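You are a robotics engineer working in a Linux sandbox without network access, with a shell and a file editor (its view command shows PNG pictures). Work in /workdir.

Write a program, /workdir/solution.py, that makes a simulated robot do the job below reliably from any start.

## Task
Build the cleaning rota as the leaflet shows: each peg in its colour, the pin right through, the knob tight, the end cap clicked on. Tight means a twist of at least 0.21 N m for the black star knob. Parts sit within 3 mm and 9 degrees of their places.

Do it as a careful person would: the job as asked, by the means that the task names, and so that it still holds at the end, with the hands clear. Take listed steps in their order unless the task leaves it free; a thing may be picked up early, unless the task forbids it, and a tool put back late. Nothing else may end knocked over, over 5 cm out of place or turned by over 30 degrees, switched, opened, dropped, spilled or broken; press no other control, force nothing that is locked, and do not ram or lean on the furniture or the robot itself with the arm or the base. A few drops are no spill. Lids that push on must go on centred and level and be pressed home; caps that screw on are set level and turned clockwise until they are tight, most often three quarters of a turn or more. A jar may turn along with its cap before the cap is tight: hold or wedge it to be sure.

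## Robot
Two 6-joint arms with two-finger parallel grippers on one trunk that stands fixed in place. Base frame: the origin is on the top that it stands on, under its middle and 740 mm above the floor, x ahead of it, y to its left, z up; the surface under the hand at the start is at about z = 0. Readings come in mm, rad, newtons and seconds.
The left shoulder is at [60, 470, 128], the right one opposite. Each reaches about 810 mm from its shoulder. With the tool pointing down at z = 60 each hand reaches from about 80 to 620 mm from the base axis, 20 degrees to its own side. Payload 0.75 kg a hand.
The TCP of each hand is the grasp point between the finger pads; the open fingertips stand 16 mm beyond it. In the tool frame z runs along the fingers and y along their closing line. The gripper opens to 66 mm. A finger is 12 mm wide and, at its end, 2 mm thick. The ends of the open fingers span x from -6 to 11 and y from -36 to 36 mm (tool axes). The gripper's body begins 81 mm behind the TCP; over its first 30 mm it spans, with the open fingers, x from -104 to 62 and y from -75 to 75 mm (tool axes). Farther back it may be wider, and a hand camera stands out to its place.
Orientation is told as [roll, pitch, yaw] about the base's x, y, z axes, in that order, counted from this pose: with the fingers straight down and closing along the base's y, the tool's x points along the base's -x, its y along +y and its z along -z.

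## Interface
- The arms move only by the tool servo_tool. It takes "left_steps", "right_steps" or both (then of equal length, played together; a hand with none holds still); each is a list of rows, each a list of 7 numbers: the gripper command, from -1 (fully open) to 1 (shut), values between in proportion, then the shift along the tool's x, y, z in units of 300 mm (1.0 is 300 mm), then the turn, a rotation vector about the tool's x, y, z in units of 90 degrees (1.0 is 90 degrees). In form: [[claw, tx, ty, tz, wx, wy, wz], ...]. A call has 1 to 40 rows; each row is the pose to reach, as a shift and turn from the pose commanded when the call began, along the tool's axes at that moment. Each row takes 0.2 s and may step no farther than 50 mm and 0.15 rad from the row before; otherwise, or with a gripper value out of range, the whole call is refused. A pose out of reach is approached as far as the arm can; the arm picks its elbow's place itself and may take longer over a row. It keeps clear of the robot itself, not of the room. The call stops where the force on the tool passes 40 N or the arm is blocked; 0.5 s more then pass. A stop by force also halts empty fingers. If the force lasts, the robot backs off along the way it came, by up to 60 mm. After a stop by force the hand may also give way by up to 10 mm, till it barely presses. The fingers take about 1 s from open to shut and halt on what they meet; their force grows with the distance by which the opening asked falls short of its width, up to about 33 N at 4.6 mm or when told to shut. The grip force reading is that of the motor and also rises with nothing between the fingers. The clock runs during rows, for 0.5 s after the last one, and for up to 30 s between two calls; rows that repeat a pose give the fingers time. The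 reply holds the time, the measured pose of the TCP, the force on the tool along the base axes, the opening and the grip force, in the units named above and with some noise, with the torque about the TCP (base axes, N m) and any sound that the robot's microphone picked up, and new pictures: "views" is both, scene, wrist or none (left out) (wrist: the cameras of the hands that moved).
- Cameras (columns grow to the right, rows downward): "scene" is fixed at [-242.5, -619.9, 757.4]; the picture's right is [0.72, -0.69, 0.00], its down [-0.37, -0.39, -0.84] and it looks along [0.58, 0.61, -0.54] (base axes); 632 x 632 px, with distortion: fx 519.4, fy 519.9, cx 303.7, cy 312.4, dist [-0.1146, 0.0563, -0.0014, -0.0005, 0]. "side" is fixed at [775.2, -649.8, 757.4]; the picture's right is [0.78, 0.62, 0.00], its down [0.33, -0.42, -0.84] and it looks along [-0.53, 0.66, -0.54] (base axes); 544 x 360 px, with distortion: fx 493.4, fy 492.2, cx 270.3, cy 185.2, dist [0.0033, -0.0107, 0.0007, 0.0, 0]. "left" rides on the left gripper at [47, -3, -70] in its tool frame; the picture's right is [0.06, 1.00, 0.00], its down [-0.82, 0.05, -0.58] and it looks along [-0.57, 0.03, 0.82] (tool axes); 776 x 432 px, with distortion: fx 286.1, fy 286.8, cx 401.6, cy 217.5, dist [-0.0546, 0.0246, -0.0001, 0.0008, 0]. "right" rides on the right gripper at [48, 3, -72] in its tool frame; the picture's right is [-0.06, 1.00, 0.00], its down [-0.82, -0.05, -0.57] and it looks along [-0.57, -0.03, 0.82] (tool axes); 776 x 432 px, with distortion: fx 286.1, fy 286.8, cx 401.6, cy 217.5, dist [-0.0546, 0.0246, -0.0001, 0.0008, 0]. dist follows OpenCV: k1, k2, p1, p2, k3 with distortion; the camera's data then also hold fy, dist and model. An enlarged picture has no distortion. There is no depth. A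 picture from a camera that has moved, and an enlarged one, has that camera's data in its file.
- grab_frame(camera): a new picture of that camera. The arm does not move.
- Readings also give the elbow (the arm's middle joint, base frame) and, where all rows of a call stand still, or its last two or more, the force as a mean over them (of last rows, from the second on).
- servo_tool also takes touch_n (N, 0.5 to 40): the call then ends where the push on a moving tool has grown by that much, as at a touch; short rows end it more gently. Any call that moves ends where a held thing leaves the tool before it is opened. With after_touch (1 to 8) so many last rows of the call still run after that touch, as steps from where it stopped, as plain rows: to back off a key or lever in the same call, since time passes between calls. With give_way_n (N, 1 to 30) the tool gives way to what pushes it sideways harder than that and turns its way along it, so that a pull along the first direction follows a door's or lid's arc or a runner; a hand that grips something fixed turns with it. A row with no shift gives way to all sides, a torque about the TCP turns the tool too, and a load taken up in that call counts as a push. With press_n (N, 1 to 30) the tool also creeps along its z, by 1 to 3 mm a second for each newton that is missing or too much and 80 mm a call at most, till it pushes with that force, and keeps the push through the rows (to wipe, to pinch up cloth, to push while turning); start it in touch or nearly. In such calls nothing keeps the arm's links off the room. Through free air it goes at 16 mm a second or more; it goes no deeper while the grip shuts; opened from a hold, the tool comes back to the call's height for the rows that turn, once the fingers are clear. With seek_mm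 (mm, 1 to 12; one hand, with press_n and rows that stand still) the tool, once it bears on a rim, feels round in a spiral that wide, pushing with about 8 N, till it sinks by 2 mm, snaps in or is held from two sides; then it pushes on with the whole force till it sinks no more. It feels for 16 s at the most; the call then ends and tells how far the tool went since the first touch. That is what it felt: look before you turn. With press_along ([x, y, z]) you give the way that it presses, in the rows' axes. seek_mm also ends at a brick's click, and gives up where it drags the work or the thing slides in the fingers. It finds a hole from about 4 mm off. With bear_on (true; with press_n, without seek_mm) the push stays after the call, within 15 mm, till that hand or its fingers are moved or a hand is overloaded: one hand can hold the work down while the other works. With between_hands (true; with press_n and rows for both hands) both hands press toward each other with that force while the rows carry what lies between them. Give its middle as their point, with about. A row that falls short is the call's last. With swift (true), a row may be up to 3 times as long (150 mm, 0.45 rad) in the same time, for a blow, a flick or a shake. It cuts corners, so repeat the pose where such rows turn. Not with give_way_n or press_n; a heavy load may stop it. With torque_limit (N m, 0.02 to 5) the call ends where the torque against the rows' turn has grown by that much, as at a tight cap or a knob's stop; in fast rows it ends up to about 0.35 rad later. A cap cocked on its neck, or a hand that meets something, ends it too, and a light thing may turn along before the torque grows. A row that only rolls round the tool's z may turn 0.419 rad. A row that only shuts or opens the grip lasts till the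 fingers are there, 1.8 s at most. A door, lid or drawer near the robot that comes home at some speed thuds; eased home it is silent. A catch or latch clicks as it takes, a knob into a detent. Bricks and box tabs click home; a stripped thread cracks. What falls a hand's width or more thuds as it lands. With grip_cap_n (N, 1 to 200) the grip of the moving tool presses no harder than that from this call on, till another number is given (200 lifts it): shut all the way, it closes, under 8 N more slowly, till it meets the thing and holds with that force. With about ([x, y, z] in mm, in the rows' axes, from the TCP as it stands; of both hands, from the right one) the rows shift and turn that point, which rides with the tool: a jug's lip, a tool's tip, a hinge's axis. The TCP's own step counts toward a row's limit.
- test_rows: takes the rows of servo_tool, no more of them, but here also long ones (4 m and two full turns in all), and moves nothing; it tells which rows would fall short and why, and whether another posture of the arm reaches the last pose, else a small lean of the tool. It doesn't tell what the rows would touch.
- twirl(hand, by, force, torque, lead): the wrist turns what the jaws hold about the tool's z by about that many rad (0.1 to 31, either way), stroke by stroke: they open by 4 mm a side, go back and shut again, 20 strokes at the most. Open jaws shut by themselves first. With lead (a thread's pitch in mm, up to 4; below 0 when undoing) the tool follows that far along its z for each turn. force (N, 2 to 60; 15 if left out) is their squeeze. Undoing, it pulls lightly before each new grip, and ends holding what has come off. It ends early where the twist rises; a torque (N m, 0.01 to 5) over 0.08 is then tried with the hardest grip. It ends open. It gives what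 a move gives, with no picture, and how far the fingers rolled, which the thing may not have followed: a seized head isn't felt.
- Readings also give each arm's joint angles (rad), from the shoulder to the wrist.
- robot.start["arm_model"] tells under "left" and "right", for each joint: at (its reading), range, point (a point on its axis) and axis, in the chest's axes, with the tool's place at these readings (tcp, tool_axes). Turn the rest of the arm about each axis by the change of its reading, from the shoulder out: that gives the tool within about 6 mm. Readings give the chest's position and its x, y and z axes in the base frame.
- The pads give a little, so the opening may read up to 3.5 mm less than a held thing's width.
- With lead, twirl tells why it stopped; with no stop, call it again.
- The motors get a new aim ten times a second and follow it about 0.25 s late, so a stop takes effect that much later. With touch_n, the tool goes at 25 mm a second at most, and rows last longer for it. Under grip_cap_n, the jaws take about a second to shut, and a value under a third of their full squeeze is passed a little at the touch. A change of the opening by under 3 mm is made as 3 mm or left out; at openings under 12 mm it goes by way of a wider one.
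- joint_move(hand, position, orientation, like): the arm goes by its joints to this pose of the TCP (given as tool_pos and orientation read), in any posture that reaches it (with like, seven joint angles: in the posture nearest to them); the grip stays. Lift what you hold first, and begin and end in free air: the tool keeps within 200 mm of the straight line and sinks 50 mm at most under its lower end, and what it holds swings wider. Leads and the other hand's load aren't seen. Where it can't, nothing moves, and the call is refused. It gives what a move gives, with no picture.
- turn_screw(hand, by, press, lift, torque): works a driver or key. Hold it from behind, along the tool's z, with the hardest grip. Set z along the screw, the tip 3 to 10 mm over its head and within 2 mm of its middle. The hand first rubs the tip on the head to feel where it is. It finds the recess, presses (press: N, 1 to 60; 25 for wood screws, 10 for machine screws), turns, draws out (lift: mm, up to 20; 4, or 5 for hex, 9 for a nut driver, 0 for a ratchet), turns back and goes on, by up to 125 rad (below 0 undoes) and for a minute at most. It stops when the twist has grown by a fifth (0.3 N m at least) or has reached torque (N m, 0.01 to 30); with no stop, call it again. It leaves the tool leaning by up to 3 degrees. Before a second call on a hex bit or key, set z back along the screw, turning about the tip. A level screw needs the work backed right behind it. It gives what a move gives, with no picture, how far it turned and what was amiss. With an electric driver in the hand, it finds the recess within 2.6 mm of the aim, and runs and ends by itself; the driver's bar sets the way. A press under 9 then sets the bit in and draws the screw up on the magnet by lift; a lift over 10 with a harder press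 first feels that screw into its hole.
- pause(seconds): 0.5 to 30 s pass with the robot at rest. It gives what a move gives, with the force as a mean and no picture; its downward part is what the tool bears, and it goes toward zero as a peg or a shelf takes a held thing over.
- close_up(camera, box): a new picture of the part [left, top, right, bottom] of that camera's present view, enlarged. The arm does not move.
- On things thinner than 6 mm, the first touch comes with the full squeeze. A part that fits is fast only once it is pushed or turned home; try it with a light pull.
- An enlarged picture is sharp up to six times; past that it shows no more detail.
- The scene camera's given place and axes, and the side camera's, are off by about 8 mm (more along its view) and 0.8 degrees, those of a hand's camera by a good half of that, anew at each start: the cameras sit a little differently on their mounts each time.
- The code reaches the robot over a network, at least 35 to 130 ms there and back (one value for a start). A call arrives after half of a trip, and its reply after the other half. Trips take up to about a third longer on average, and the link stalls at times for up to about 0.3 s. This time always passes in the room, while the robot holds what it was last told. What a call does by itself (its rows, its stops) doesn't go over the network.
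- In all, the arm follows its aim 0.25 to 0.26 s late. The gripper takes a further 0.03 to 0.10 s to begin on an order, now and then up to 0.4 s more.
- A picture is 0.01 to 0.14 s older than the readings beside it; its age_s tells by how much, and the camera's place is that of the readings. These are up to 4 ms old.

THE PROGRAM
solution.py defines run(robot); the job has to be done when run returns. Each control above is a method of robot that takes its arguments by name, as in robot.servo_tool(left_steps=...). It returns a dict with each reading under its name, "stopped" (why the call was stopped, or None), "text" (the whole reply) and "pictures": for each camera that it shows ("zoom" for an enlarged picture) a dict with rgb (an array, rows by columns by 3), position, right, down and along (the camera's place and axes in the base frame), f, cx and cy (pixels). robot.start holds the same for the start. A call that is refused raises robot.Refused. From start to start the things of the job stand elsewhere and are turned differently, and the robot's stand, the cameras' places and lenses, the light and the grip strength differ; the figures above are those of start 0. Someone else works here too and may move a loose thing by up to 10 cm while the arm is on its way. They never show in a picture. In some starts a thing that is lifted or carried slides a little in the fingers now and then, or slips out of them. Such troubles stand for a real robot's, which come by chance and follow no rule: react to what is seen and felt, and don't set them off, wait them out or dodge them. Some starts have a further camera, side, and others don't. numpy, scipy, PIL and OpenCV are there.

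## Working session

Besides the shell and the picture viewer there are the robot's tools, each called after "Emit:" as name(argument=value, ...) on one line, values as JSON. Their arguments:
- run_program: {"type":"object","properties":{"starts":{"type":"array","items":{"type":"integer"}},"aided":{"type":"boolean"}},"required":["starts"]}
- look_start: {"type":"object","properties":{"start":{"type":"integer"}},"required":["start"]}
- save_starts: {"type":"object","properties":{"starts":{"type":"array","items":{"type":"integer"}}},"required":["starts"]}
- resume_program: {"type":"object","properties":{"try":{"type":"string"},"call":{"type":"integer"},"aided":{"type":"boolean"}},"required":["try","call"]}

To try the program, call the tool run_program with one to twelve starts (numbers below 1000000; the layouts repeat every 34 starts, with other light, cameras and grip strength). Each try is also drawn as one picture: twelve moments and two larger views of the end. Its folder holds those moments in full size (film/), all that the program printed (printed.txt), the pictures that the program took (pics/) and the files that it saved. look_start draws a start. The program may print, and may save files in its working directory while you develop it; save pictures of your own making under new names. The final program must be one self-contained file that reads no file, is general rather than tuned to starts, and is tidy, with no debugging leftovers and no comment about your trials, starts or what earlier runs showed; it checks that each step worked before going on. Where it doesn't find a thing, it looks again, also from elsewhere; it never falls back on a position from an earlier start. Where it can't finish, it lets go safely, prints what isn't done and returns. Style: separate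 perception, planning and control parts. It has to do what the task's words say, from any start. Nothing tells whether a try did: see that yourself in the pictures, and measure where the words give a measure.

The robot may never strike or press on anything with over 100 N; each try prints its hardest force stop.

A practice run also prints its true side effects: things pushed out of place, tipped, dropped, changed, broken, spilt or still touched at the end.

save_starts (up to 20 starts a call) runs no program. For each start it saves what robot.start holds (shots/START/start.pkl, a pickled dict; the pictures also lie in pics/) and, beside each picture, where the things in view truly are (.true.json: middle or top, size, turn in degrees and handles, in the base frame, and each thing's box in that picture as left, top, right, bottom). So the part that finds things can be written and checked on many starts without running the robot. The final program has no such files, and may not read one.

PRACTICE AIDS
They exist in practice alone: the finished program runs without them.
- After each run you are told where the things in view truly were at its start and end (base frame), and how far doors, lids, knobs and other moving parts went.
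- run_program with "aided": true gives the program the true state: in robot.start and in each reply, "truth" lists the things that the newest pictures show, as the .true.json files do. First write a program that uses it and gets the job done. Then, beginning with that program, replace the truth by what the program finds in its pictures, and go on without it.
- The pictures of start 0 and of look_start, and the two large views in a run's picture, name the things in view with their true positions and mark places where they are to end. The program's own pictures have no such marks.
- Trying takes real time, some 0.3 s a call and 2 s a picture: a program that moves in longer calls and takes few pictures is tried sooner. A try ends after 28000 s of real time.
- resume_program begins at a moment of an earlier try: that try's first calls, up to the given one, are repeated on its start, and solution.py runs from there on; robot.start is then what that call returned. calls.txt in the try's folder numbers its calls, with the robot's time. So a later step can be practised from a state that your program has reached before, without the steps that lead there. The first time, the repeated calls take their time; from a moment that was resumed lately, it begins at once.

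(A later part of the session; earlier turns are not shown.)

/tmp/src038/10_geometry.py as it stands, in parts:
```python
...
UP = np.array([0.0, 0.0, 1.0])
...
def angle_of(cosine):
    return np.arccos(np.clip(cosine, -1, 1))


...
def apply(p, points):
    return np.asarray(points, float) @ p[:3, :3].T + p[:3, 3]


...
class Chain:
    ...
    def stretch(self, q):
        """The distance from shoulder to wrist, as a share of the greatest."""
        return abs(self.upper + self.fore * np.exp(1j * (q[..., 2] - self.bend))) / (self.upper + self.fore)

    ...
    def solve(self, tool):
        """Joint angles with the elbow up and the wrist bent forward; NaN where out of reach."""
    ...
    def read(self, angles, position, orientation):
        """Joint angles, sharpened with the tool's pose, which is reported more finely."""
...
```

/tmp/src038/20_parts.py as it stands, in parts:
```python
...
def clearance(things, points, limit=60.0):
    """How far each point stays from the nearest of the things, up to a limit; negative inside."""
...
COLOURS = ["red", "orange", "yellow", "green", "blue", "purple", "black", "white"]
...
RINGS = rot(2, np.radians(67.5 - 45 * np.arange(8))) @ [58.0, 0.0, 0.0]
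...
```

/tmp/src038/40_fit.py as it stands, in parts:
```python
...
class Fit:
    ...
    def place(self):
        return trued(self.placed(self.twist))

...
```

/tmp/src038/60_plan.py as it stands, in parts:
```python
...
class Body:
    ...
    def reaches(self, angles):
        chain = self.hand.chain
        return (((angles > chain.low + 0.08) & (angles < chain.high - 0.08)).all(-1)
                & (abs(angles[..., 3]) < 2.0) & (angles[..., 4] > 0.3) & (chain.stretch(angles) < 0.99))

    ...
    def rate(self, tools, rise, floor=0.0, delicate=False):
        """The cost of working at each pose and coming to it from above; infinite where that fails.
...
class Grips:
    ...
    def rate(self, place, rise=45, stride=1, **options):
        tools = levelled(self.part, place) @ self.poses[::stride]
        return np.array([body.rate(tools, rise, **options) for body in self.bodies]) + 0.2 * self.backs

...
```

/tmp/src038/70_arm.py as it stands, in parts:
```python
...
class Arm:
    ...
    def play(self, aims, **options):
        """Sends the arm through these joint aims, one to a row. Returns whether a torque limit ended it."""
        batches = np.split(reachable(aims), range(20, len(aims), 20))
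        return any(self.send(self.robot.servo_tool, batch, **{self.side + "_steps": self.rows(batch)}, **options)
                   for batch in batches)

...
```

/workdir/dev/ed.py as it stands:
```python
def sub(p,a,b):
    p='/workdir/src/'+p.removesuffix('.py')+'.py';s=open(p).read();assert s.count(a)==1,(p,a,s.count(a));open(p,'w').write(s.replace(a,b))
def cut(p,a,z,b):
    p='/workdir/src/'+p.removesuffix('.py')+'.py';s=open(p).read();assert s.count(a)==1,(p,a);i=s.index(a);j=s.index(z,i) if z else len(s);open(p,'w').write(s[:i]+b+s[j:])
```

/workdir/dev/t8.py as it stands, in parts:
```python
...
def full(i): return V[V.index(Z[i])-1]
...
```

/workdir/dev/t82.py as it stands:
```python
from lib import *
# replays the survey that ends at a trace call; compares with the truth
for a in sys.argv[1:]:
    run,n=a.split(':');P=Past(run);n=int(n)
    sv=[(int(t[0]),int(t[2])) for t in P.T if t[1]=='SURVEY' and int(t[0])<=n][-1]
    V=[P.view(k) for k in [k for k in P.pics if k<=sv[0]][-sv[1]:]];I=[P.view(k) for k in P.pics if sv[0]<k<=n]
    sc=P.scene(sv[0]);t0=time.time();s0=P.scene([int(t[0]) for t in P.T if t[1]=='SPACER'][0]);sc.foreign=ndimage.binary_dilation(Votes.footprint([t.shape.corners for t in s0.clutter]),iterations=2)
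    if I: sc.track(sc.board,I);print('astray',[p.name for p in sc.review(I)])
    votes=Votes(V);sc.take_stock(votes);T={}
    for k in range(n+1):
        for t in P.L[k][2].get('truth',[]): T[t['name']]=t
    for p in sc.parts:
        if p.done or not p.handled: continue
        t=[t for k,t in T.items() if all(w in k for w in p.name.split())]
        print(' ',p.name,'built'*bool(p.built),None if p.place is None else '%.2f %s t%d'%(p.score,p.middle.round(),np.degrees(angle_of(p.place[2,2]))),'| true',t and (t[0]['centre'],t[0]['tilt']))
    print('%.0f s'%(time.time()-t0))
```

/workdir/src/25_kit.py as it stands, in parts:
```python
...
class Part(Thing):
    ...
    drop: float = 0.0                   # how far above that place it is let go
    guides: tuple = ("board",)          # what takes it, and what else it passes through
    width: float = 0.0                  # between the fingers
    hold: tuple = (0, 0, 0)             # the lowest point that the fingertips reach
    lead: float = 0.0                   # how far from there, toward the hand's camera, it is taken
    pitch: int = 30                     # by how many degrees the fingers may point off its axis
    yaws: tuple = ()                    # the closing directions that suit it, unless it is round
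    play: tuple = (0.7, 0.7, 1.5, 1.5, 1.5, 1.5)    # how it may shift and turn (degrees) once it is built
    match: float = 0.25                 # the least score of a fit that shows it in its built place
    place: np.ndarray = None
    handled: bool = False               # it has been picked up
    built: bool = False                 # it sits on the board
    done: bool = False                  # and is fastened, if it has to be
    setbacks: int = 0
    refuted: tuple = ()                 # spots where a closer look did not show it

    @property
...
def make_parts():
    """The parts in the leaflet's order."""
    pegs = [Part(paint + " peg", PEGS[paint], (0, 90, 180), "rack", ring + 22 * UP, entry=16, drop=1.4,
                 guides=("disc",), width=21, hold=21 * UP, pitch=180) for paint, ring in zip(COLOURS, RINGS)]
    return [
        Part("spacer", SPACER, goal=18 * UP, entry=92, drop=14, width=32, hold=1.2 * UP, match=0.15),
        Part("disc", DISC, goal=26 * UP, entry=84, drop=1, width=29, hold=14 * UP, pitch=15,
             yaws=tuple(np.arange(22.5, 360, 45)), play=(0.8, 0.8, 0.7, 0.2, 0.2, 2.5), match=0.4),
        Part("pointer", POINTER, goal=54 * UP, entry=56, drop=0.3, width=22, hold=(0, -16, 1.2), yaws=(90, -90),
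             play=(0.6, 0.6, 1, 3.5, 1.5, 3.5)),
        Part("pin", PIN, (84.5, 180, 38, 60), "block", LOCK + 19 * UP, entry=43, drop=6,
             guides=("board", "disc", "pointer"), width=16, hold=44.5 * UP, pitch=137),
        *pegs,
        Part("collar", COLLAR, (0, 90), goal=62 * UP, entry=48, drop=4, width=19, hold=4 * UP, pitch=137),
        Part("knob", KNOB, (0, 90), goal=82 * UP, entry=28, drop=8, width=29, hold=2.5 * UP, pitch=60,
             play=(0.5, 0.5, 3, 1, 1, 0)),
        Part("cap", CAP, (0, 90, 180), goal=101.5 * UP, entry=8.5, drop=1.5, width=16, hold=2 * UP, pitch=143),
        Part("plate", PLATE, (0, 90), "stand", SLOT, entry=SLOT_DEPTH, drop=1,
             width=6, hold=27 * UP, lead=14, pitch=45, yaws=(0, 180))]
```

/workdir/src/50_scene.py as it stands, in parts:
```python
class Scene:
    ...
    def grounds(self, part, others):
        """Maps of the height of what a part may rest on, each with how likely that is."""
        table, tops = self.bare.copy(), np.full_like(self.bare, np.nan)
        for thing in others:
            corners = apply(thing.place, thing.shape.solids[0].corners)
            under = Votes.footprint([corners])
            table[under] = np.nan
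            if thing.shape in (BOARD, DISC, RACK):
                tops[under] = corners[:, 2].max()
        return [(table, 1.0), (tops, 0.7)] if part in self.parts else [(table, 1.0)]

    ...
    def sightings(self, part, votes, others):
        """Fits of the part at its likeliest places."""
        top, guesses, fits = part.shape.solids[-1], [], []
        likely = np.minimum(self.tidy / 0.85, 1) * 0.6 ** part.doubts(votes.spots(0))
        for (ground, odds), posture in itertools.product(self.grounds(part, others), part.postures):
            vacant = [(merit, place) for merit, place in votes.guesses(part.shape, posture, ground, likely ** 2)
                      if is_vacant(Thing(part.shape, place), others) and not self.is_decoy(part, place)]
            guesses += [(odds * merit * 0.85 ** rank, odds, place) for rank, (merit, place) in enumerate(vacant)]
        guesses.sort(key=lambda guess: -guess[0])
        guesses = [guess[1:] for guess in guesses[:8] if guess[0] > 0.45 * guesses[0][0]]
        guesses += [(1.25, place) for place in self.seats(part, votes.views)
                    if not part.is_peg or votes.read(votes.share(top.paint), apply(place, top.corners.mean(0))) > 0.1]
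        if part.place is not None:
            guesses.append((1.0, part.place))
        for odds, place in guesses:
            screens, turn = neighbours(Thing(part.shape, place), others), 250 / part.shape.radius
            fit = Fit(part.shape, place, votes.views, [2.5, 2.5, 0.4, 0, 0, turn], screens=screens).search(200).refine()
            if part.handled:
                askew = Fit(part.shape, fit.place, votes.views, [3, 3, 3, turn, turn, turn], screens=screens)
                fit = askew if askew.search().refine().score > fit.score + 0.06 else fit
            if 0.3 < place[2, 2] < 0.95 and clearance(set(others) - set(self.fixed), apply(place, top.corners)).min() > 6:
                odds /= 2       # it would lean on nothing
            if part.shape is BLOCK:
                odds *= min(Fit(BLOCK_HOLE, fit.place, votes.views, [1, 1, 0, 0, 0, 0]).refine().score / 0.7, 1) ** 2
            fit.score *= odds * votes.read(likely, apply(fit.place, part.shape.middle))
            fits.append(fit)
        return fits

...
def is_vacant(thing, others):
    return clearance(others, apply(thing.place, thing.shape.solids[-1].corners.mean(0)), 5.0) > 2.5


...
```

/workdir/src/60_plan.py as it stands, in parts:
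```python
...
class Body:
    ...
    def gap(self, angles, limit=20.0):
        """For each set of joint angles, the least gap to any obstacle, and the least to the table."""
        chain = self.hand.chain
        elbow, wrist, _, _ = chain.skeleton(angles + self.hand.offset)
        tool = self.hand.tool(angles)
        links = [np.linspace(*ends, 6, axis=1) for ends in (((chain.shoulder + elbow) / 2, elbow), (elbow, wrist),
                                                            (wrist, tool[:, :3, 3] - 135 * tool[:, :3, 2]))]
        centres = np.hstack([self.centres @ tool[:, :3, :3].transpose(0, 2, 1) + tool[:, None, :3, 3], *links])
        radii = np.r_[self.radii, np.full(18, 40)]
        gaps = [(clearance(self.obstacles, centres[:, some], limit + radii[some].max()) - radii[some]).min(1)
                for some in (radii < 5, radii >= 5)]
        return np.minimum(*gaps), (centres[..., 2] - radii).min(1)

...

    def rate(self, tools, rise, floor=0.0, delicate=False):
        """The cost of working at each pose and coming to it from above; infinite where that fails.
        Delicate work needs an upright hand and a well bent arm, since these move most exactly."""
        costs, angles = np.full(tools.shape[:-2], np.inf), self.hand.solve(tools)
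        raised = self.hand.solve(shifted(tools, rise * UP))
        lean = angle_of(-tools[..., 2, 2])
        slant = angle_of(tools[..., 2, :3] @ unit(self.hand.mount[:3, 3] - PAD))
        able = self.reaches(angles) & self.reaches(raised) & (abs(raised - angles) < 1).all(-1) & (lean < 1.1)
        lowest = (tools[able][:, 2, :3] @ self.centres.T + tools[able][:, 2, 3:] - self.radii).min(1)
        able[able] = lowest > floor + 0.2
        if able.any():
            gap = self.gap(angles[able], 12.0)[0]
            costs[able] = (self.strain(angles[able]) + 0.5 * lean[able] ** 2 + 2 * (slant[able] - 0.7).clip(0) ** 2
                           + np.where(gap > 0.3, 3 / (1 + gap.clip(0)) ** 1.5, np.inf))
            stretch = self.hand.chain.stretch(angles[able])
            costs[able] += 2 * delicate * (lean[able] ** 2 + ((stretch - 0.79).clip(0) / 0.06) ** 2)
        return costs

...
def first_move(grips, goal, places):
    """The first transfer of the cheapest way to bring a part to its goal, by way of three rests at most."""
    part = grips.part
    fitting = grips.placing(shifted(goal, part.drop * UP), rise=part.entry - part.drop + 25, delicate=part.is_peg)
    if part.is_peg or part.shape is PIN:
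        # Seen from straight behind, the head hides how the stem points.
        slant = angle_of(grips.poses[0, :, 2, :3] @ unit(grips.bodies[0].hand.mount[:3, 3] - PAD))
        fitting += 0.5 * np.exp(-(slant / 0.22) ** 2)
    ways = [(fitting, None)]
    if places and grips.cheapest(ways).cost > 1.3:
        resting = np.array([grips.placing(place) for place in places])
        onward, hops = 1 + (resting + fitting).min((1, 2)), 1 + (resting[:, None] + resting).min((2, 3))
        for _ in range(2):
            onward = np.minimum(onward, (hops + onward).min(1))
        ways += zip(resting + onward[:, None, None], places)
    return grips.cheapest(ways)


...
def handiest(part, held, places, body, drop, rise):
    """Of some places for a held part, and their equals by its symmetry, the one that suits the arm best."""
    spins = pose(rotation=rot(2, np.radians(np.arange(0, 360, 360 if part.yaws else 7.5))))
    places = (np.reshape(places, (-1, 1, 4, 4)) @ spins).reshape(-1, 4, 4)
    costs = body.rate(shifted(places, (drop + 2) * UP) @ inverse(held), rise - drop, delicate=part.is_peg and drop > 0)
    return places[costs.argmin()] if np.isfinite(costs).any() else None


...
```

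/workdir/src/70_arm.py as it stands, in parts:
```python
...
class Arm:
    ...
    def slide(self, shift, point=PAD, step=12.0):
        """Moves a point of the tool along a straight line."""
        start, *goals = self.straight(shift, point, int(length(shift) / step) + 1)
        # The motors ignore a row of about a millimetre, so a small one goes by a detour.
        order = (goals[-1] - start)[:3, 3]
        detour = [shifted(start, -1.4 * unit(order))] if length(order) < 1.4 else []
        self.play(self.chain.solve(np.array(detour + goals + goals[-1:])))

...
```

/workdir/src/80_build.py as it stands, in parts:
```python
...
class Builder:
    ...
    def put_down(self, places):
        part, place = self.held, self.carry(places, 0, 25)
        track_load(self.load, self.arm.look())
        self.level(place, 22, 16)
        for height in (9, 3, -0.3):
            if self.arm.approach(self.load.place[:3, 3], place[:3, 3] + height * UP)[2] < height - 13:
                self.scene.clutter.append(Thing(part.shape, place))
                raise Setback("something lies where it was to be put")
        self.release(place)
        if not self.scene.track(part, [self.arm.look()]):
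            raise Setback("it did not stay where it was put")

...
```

View /tmp/a.png

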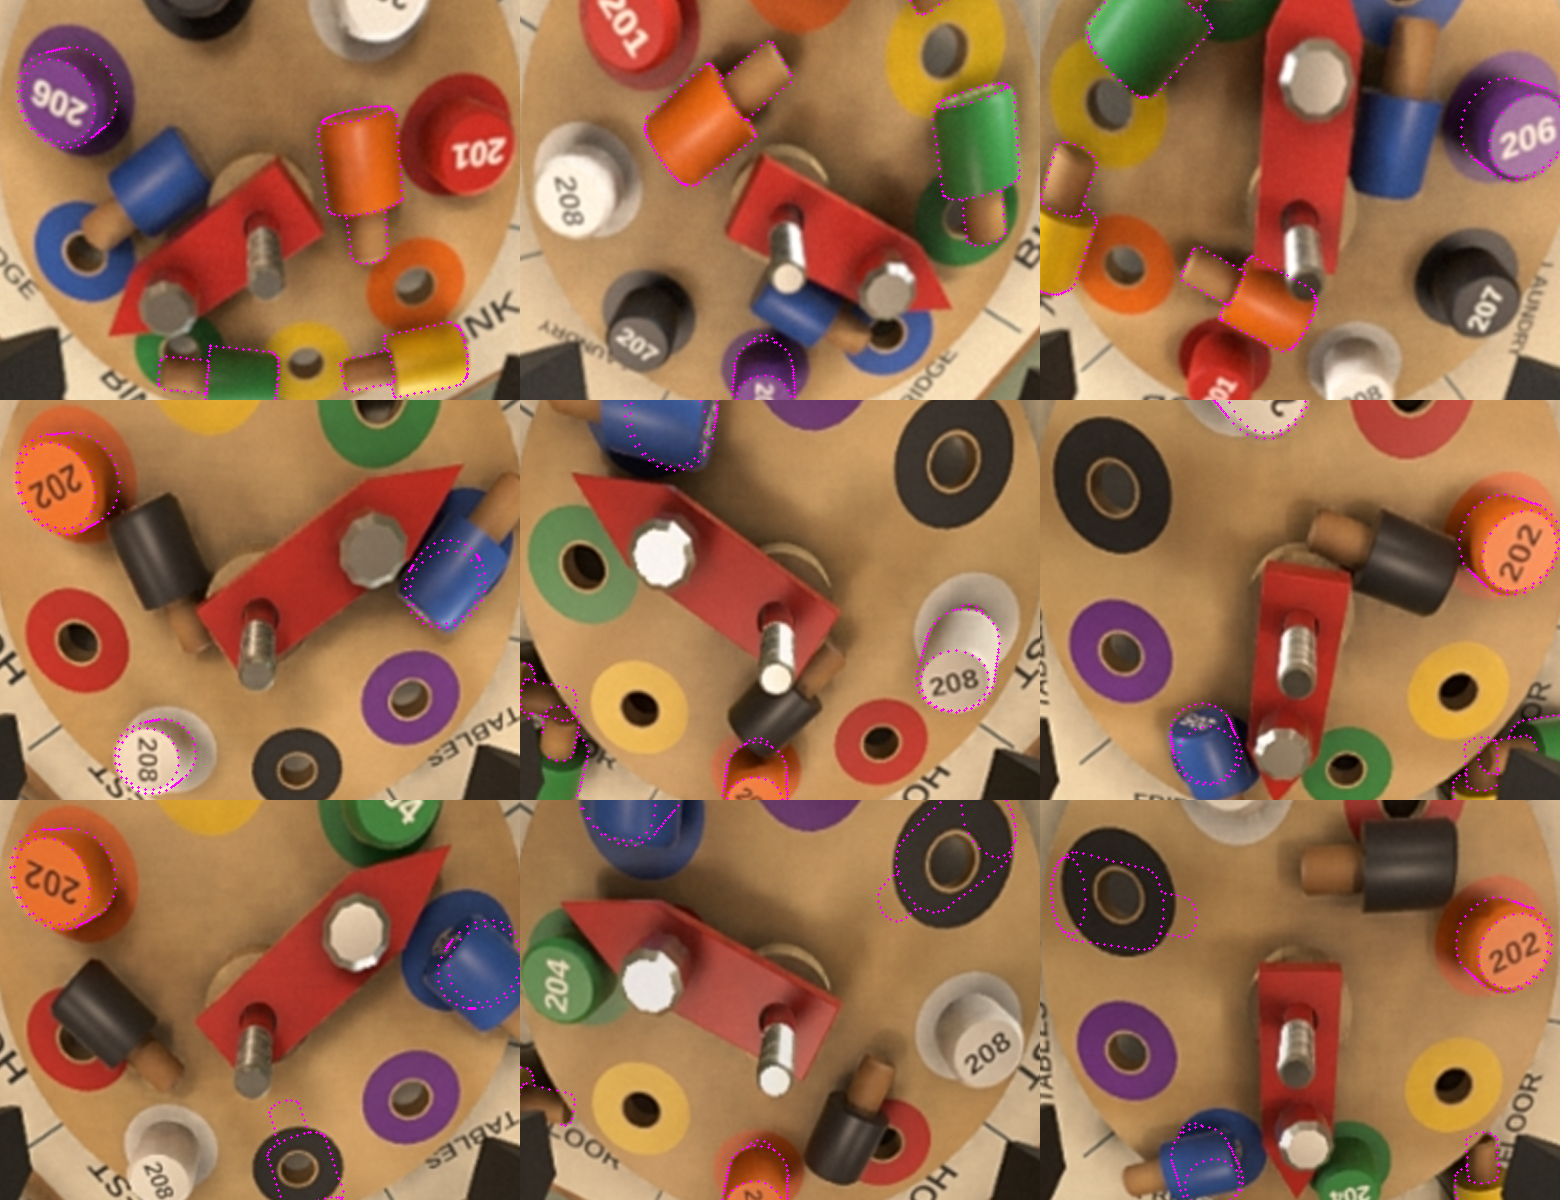

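```bash
cd /workdir/dev; cat > e_.py <<'E'
from ed import *
sub('50_scene','''        return [(table, 1.0), (tops, 0.7)] if part in self.parts else [(table, 1.0)]''','''        return [(table, 1.0), (tops, 1.0 if part.handled else 0.7)] if part in self.parts else [(table, 1.0)]''')
sub('50_scene','''        guesses += [(1.25, place) for place''','''        guesses += [(1.05 if part.handled else 1.25, place) for place''')
sub('50_scene','''    return clearance(others, apply(thing.place, thing.shape.solids[-1].corners.mean(0)), 5.0) > 2.5''','''    """Whether the core of a thing's top piece is clear of the others."""
    corners = apply(thing.place, thing.shape.solids[-1].corners)
    return clearance(others, (corners + corners.mean(0)) / 2, 5.0).min() > 0''')
sub('60_plan','np.full(18, 40)','np.full(18, 52)')
sub('60_plan','def rate(self, tools, rise, floor=0.0, delicate=False):','def rate(self, tools, rise, floor=0.0, care=0.0):')
sub('60_plan','''        Delicate work needs''','''        Careful work needs''')
sub('60_plan','2 * delicate * (lean[able] ** 2 + (','care * (4 * lean[able] ** 2 + 2 * (')
sub('60_plan','delicate=part.is_peg and drop > 0','care=part.care * (drop > 0)')
sub('60_plan','delicate=part.is_peg','care=part.care')
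sub('25_kit','''    match: float''','''    care: float = 0.1                   # how much it matters that the arm moves exactly to fit it
    match: float''')
sub('25_kit','''width=21, hold=21 * UP, pitch=180) for paint, ring in zip(COLOURS, RINGS)]''','''width=21, hold=21 * UP, pitch=180, care=1) for paint, ring in zip(COLOURS, RINGS)]''')
sub('80_build','[2] < height - 13:','[2] < -10:')
sub('70_arm','''        """Moves a point of the tool along a straight line."""''','''        """Moves a point of the tool along a straight line, as far as the arm reaches."""''')
sub('70_arm','''        self.play(self.chain.solve(np.array(detour + goals + goals[-1:])))''','''        aims = [aim for aim in self.chain.solve(np.array(detour + goals)) if self.chain.stretch(aim) < 0.997]
        if aims:
            self.play(aims + aims[-1:])''')
E
python3 e_.py; sed -i 's/votes=Votes(V);sc.take_stock/votes=Votes(V);votes.views=V+I;sc.take_stock/' t82.py; python3 - <<'E'
s=open('t82.py').read()
s=s.replace("t and (t[0]['centre'],t[0]['tilt']))\n","t and (t[0]['centre'],t[0]['tilt']))\n        if p.name[:2]=='bl': print('      ',' '.join('%.2f(%d,%d,%d t%d<%d)'%(f.score,*apply(f.place,p.shape.middle),np.degrees(angle_of(f.place[2,2])),np.degrees(angle_of(f.guess[2,2]))) for q,f in sc.fits if q is p))\n")
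open('t82.py','w').write(s)
E
(python3 t82.py 038_start19:841 038_start11:538 > /tmp/o1 &  python3 t82.py 038_start16:763 038_start16:1095 > /tmp/o2; wait; cat /tmp/o1 /tmp/o2)
```

```text
astray []
  orange peg  0.54 [267. 170.  48.] t90 | true ([265.0, 175.0, 49.0], 90)
  yellow peg  0.62 [274. 227.  48.] t90 | true ([272.0, 233.0, 49.0], 91)
  green peg  0.64 [332. 205.  48.] t89 | true ([329.0, 212.0, 49.0], 90)
  blue peg  0.65 [325. 144.  47.] t89 | true ([323.0, 150.0, 48.0], 90)
       0.56(309,142,48 t90<90) 0.65(325,144,47 t89<90) 0.31(425,352,9 t89<90) 0.30(317,142,57 t180<180) 0.28(437,345,19 t180<180) 0.31(435,342,7 t69<90)
  purple peg built 0.78 [329. 114.  40.] t0 | true ([328.0, 120.0, 42.0], 0)
14 s
astray []
  red peg  0.76 [393. 356.  28.] t90 | true ([391.0, 354.0, 29.0], 90)
  blue peg  0.76 [164. 412.  10.] t89 | true ([163.0, 410.0, 10.0], 90)
       0.76(164,411,9 t89<90) 0.28(247,374,47 t89<90)
  purple peg built 1.05 [282. 400.  40.] t0 | true ([280.0, 399.0, 42.0], 0)
  black peg  0.57 [335. 432.  37.] t180 | true ([333.0, 431.0, 38.0], 180)
       0.57(334,431,36 t180<180) 0.37(160,112,10 t90<90) 0.25(322,411,48 t90<90) 0.29(713,-361,15 t16<0) 0.39(150,122,10 t89<90) 0.34(329,423,28 t89<90) 0.35(70,242,18 t180<180) 0.40(335,435,24 t18<0)
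11 s
astray ['white peg']
  red peg  0.78 [490. 174.  10.] t89 | true ([497.0, 172.0, 11.0], 90)
  orange peg built 0.89 [346.  33.  41.] t0 | true ([352.0, 32.0, 41.0], 0)
  yellow peg  0.70 [265.   2.  28.] t89 | true ([271.0, 1.0, 28.0], 90)
  green peg  0.63 [287.  -7.  33.] t110 | true ([293.0, -8.0, 34.0], 110)
  blue peg  0.58 [260.  97.  48.] t89 | true ([267.0, 97.0, 48.0], 83)
       0.58(259,97,47 t89<90) 0.48(273,104,48 t90<90) 0.25(384,252,9 t90<90) 0.50(269,101,40 t0<0) 0.52(269,101,42 t18<0)
  black peg  0.41 [336.  65.  48.] t90 | true ([342.0, 64.0, 48.0], 90)
       0.39(151,-141,10 t89<90) 0.40(164,-145,10 t90<90) 0.41(335,65,47 t90<90) 0.28(160,-138,19 t180<180) 0.20(333,57,57 t180<180) 0.30(332,50,48 t90<90) 0.19(430,98,37 t0<0) 0.40(487,173,10 t89<90) 0.38(332,132,35 t19<0) 0.33(327,138,41 t6<0)
  white peg  0.54 [367. 106.  50.] t19 | true ([373.0, 105.0, 51.0], 19)
17 s
astray ['red peg', 'blue peg']
  red peg  0.76 [414. -68.  10.] t90 | true ([420.0, -69.0, 11.0], 90)
  orange peg built 0.89 [345.  31.  41.] t0 | true ([352.0, 30.0, 41.0], 0)
  yellow peg  0.76 [264.  -1.  28.] t89 | true ([270.0, -2.0, 29.0], 90)
  blue peg  0.58 [256. 110.  48.] t90 | true ([262.0, 109.0, 48.0], 91)
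       0.58(255,109,47 t90<90) 0.49(262,95,48 t90<90) 0.28(387,257,9 t90<90) 0.45(258,103,40 t0<0) 0.46(259,102,39 t9<0)
  black peg  0.38 [355.  70.  48.] t89 | true ([362.0, 69.0, 49.0], 90)
       0.39(151,-141,10 t90<90) 0.37(165,-140,9 t90<90) 0.25(411,-55,19 t0<0) 0.38(355,70,47 t89<90) 0.16(670,-434,19 t180<180) 0.31(405,-46,10 t90<90) 0.20(356,62,56 t180<180) 0.35(358,54,47 t89<90)
13 s
```

```bash
cd /workdir && wc -l src/* && ls runs 2>/dev/null | tail -10; ls
```

```text
    23 src/00_head.py
   156 src/10_geometry.py
   174 src/20_parts.py
    73 src/25_kit.py
   176 src/30_views.py
    59 src/35_colour.py
   112 src/40_fit.py
    92 src/45_votes.py
   287 src/50_scene.py
   274 src/60_plan.py
   178 src/70_arm.py
   398 src/80_build.py
  2002 total
037_start18
037_start6
037_start9
038_start11
038_start16
038_start18
038_start19
038_start20
038_start22
038_start29
__pycache__
dev
pics
runs
shots
solution.py
src
start0
```

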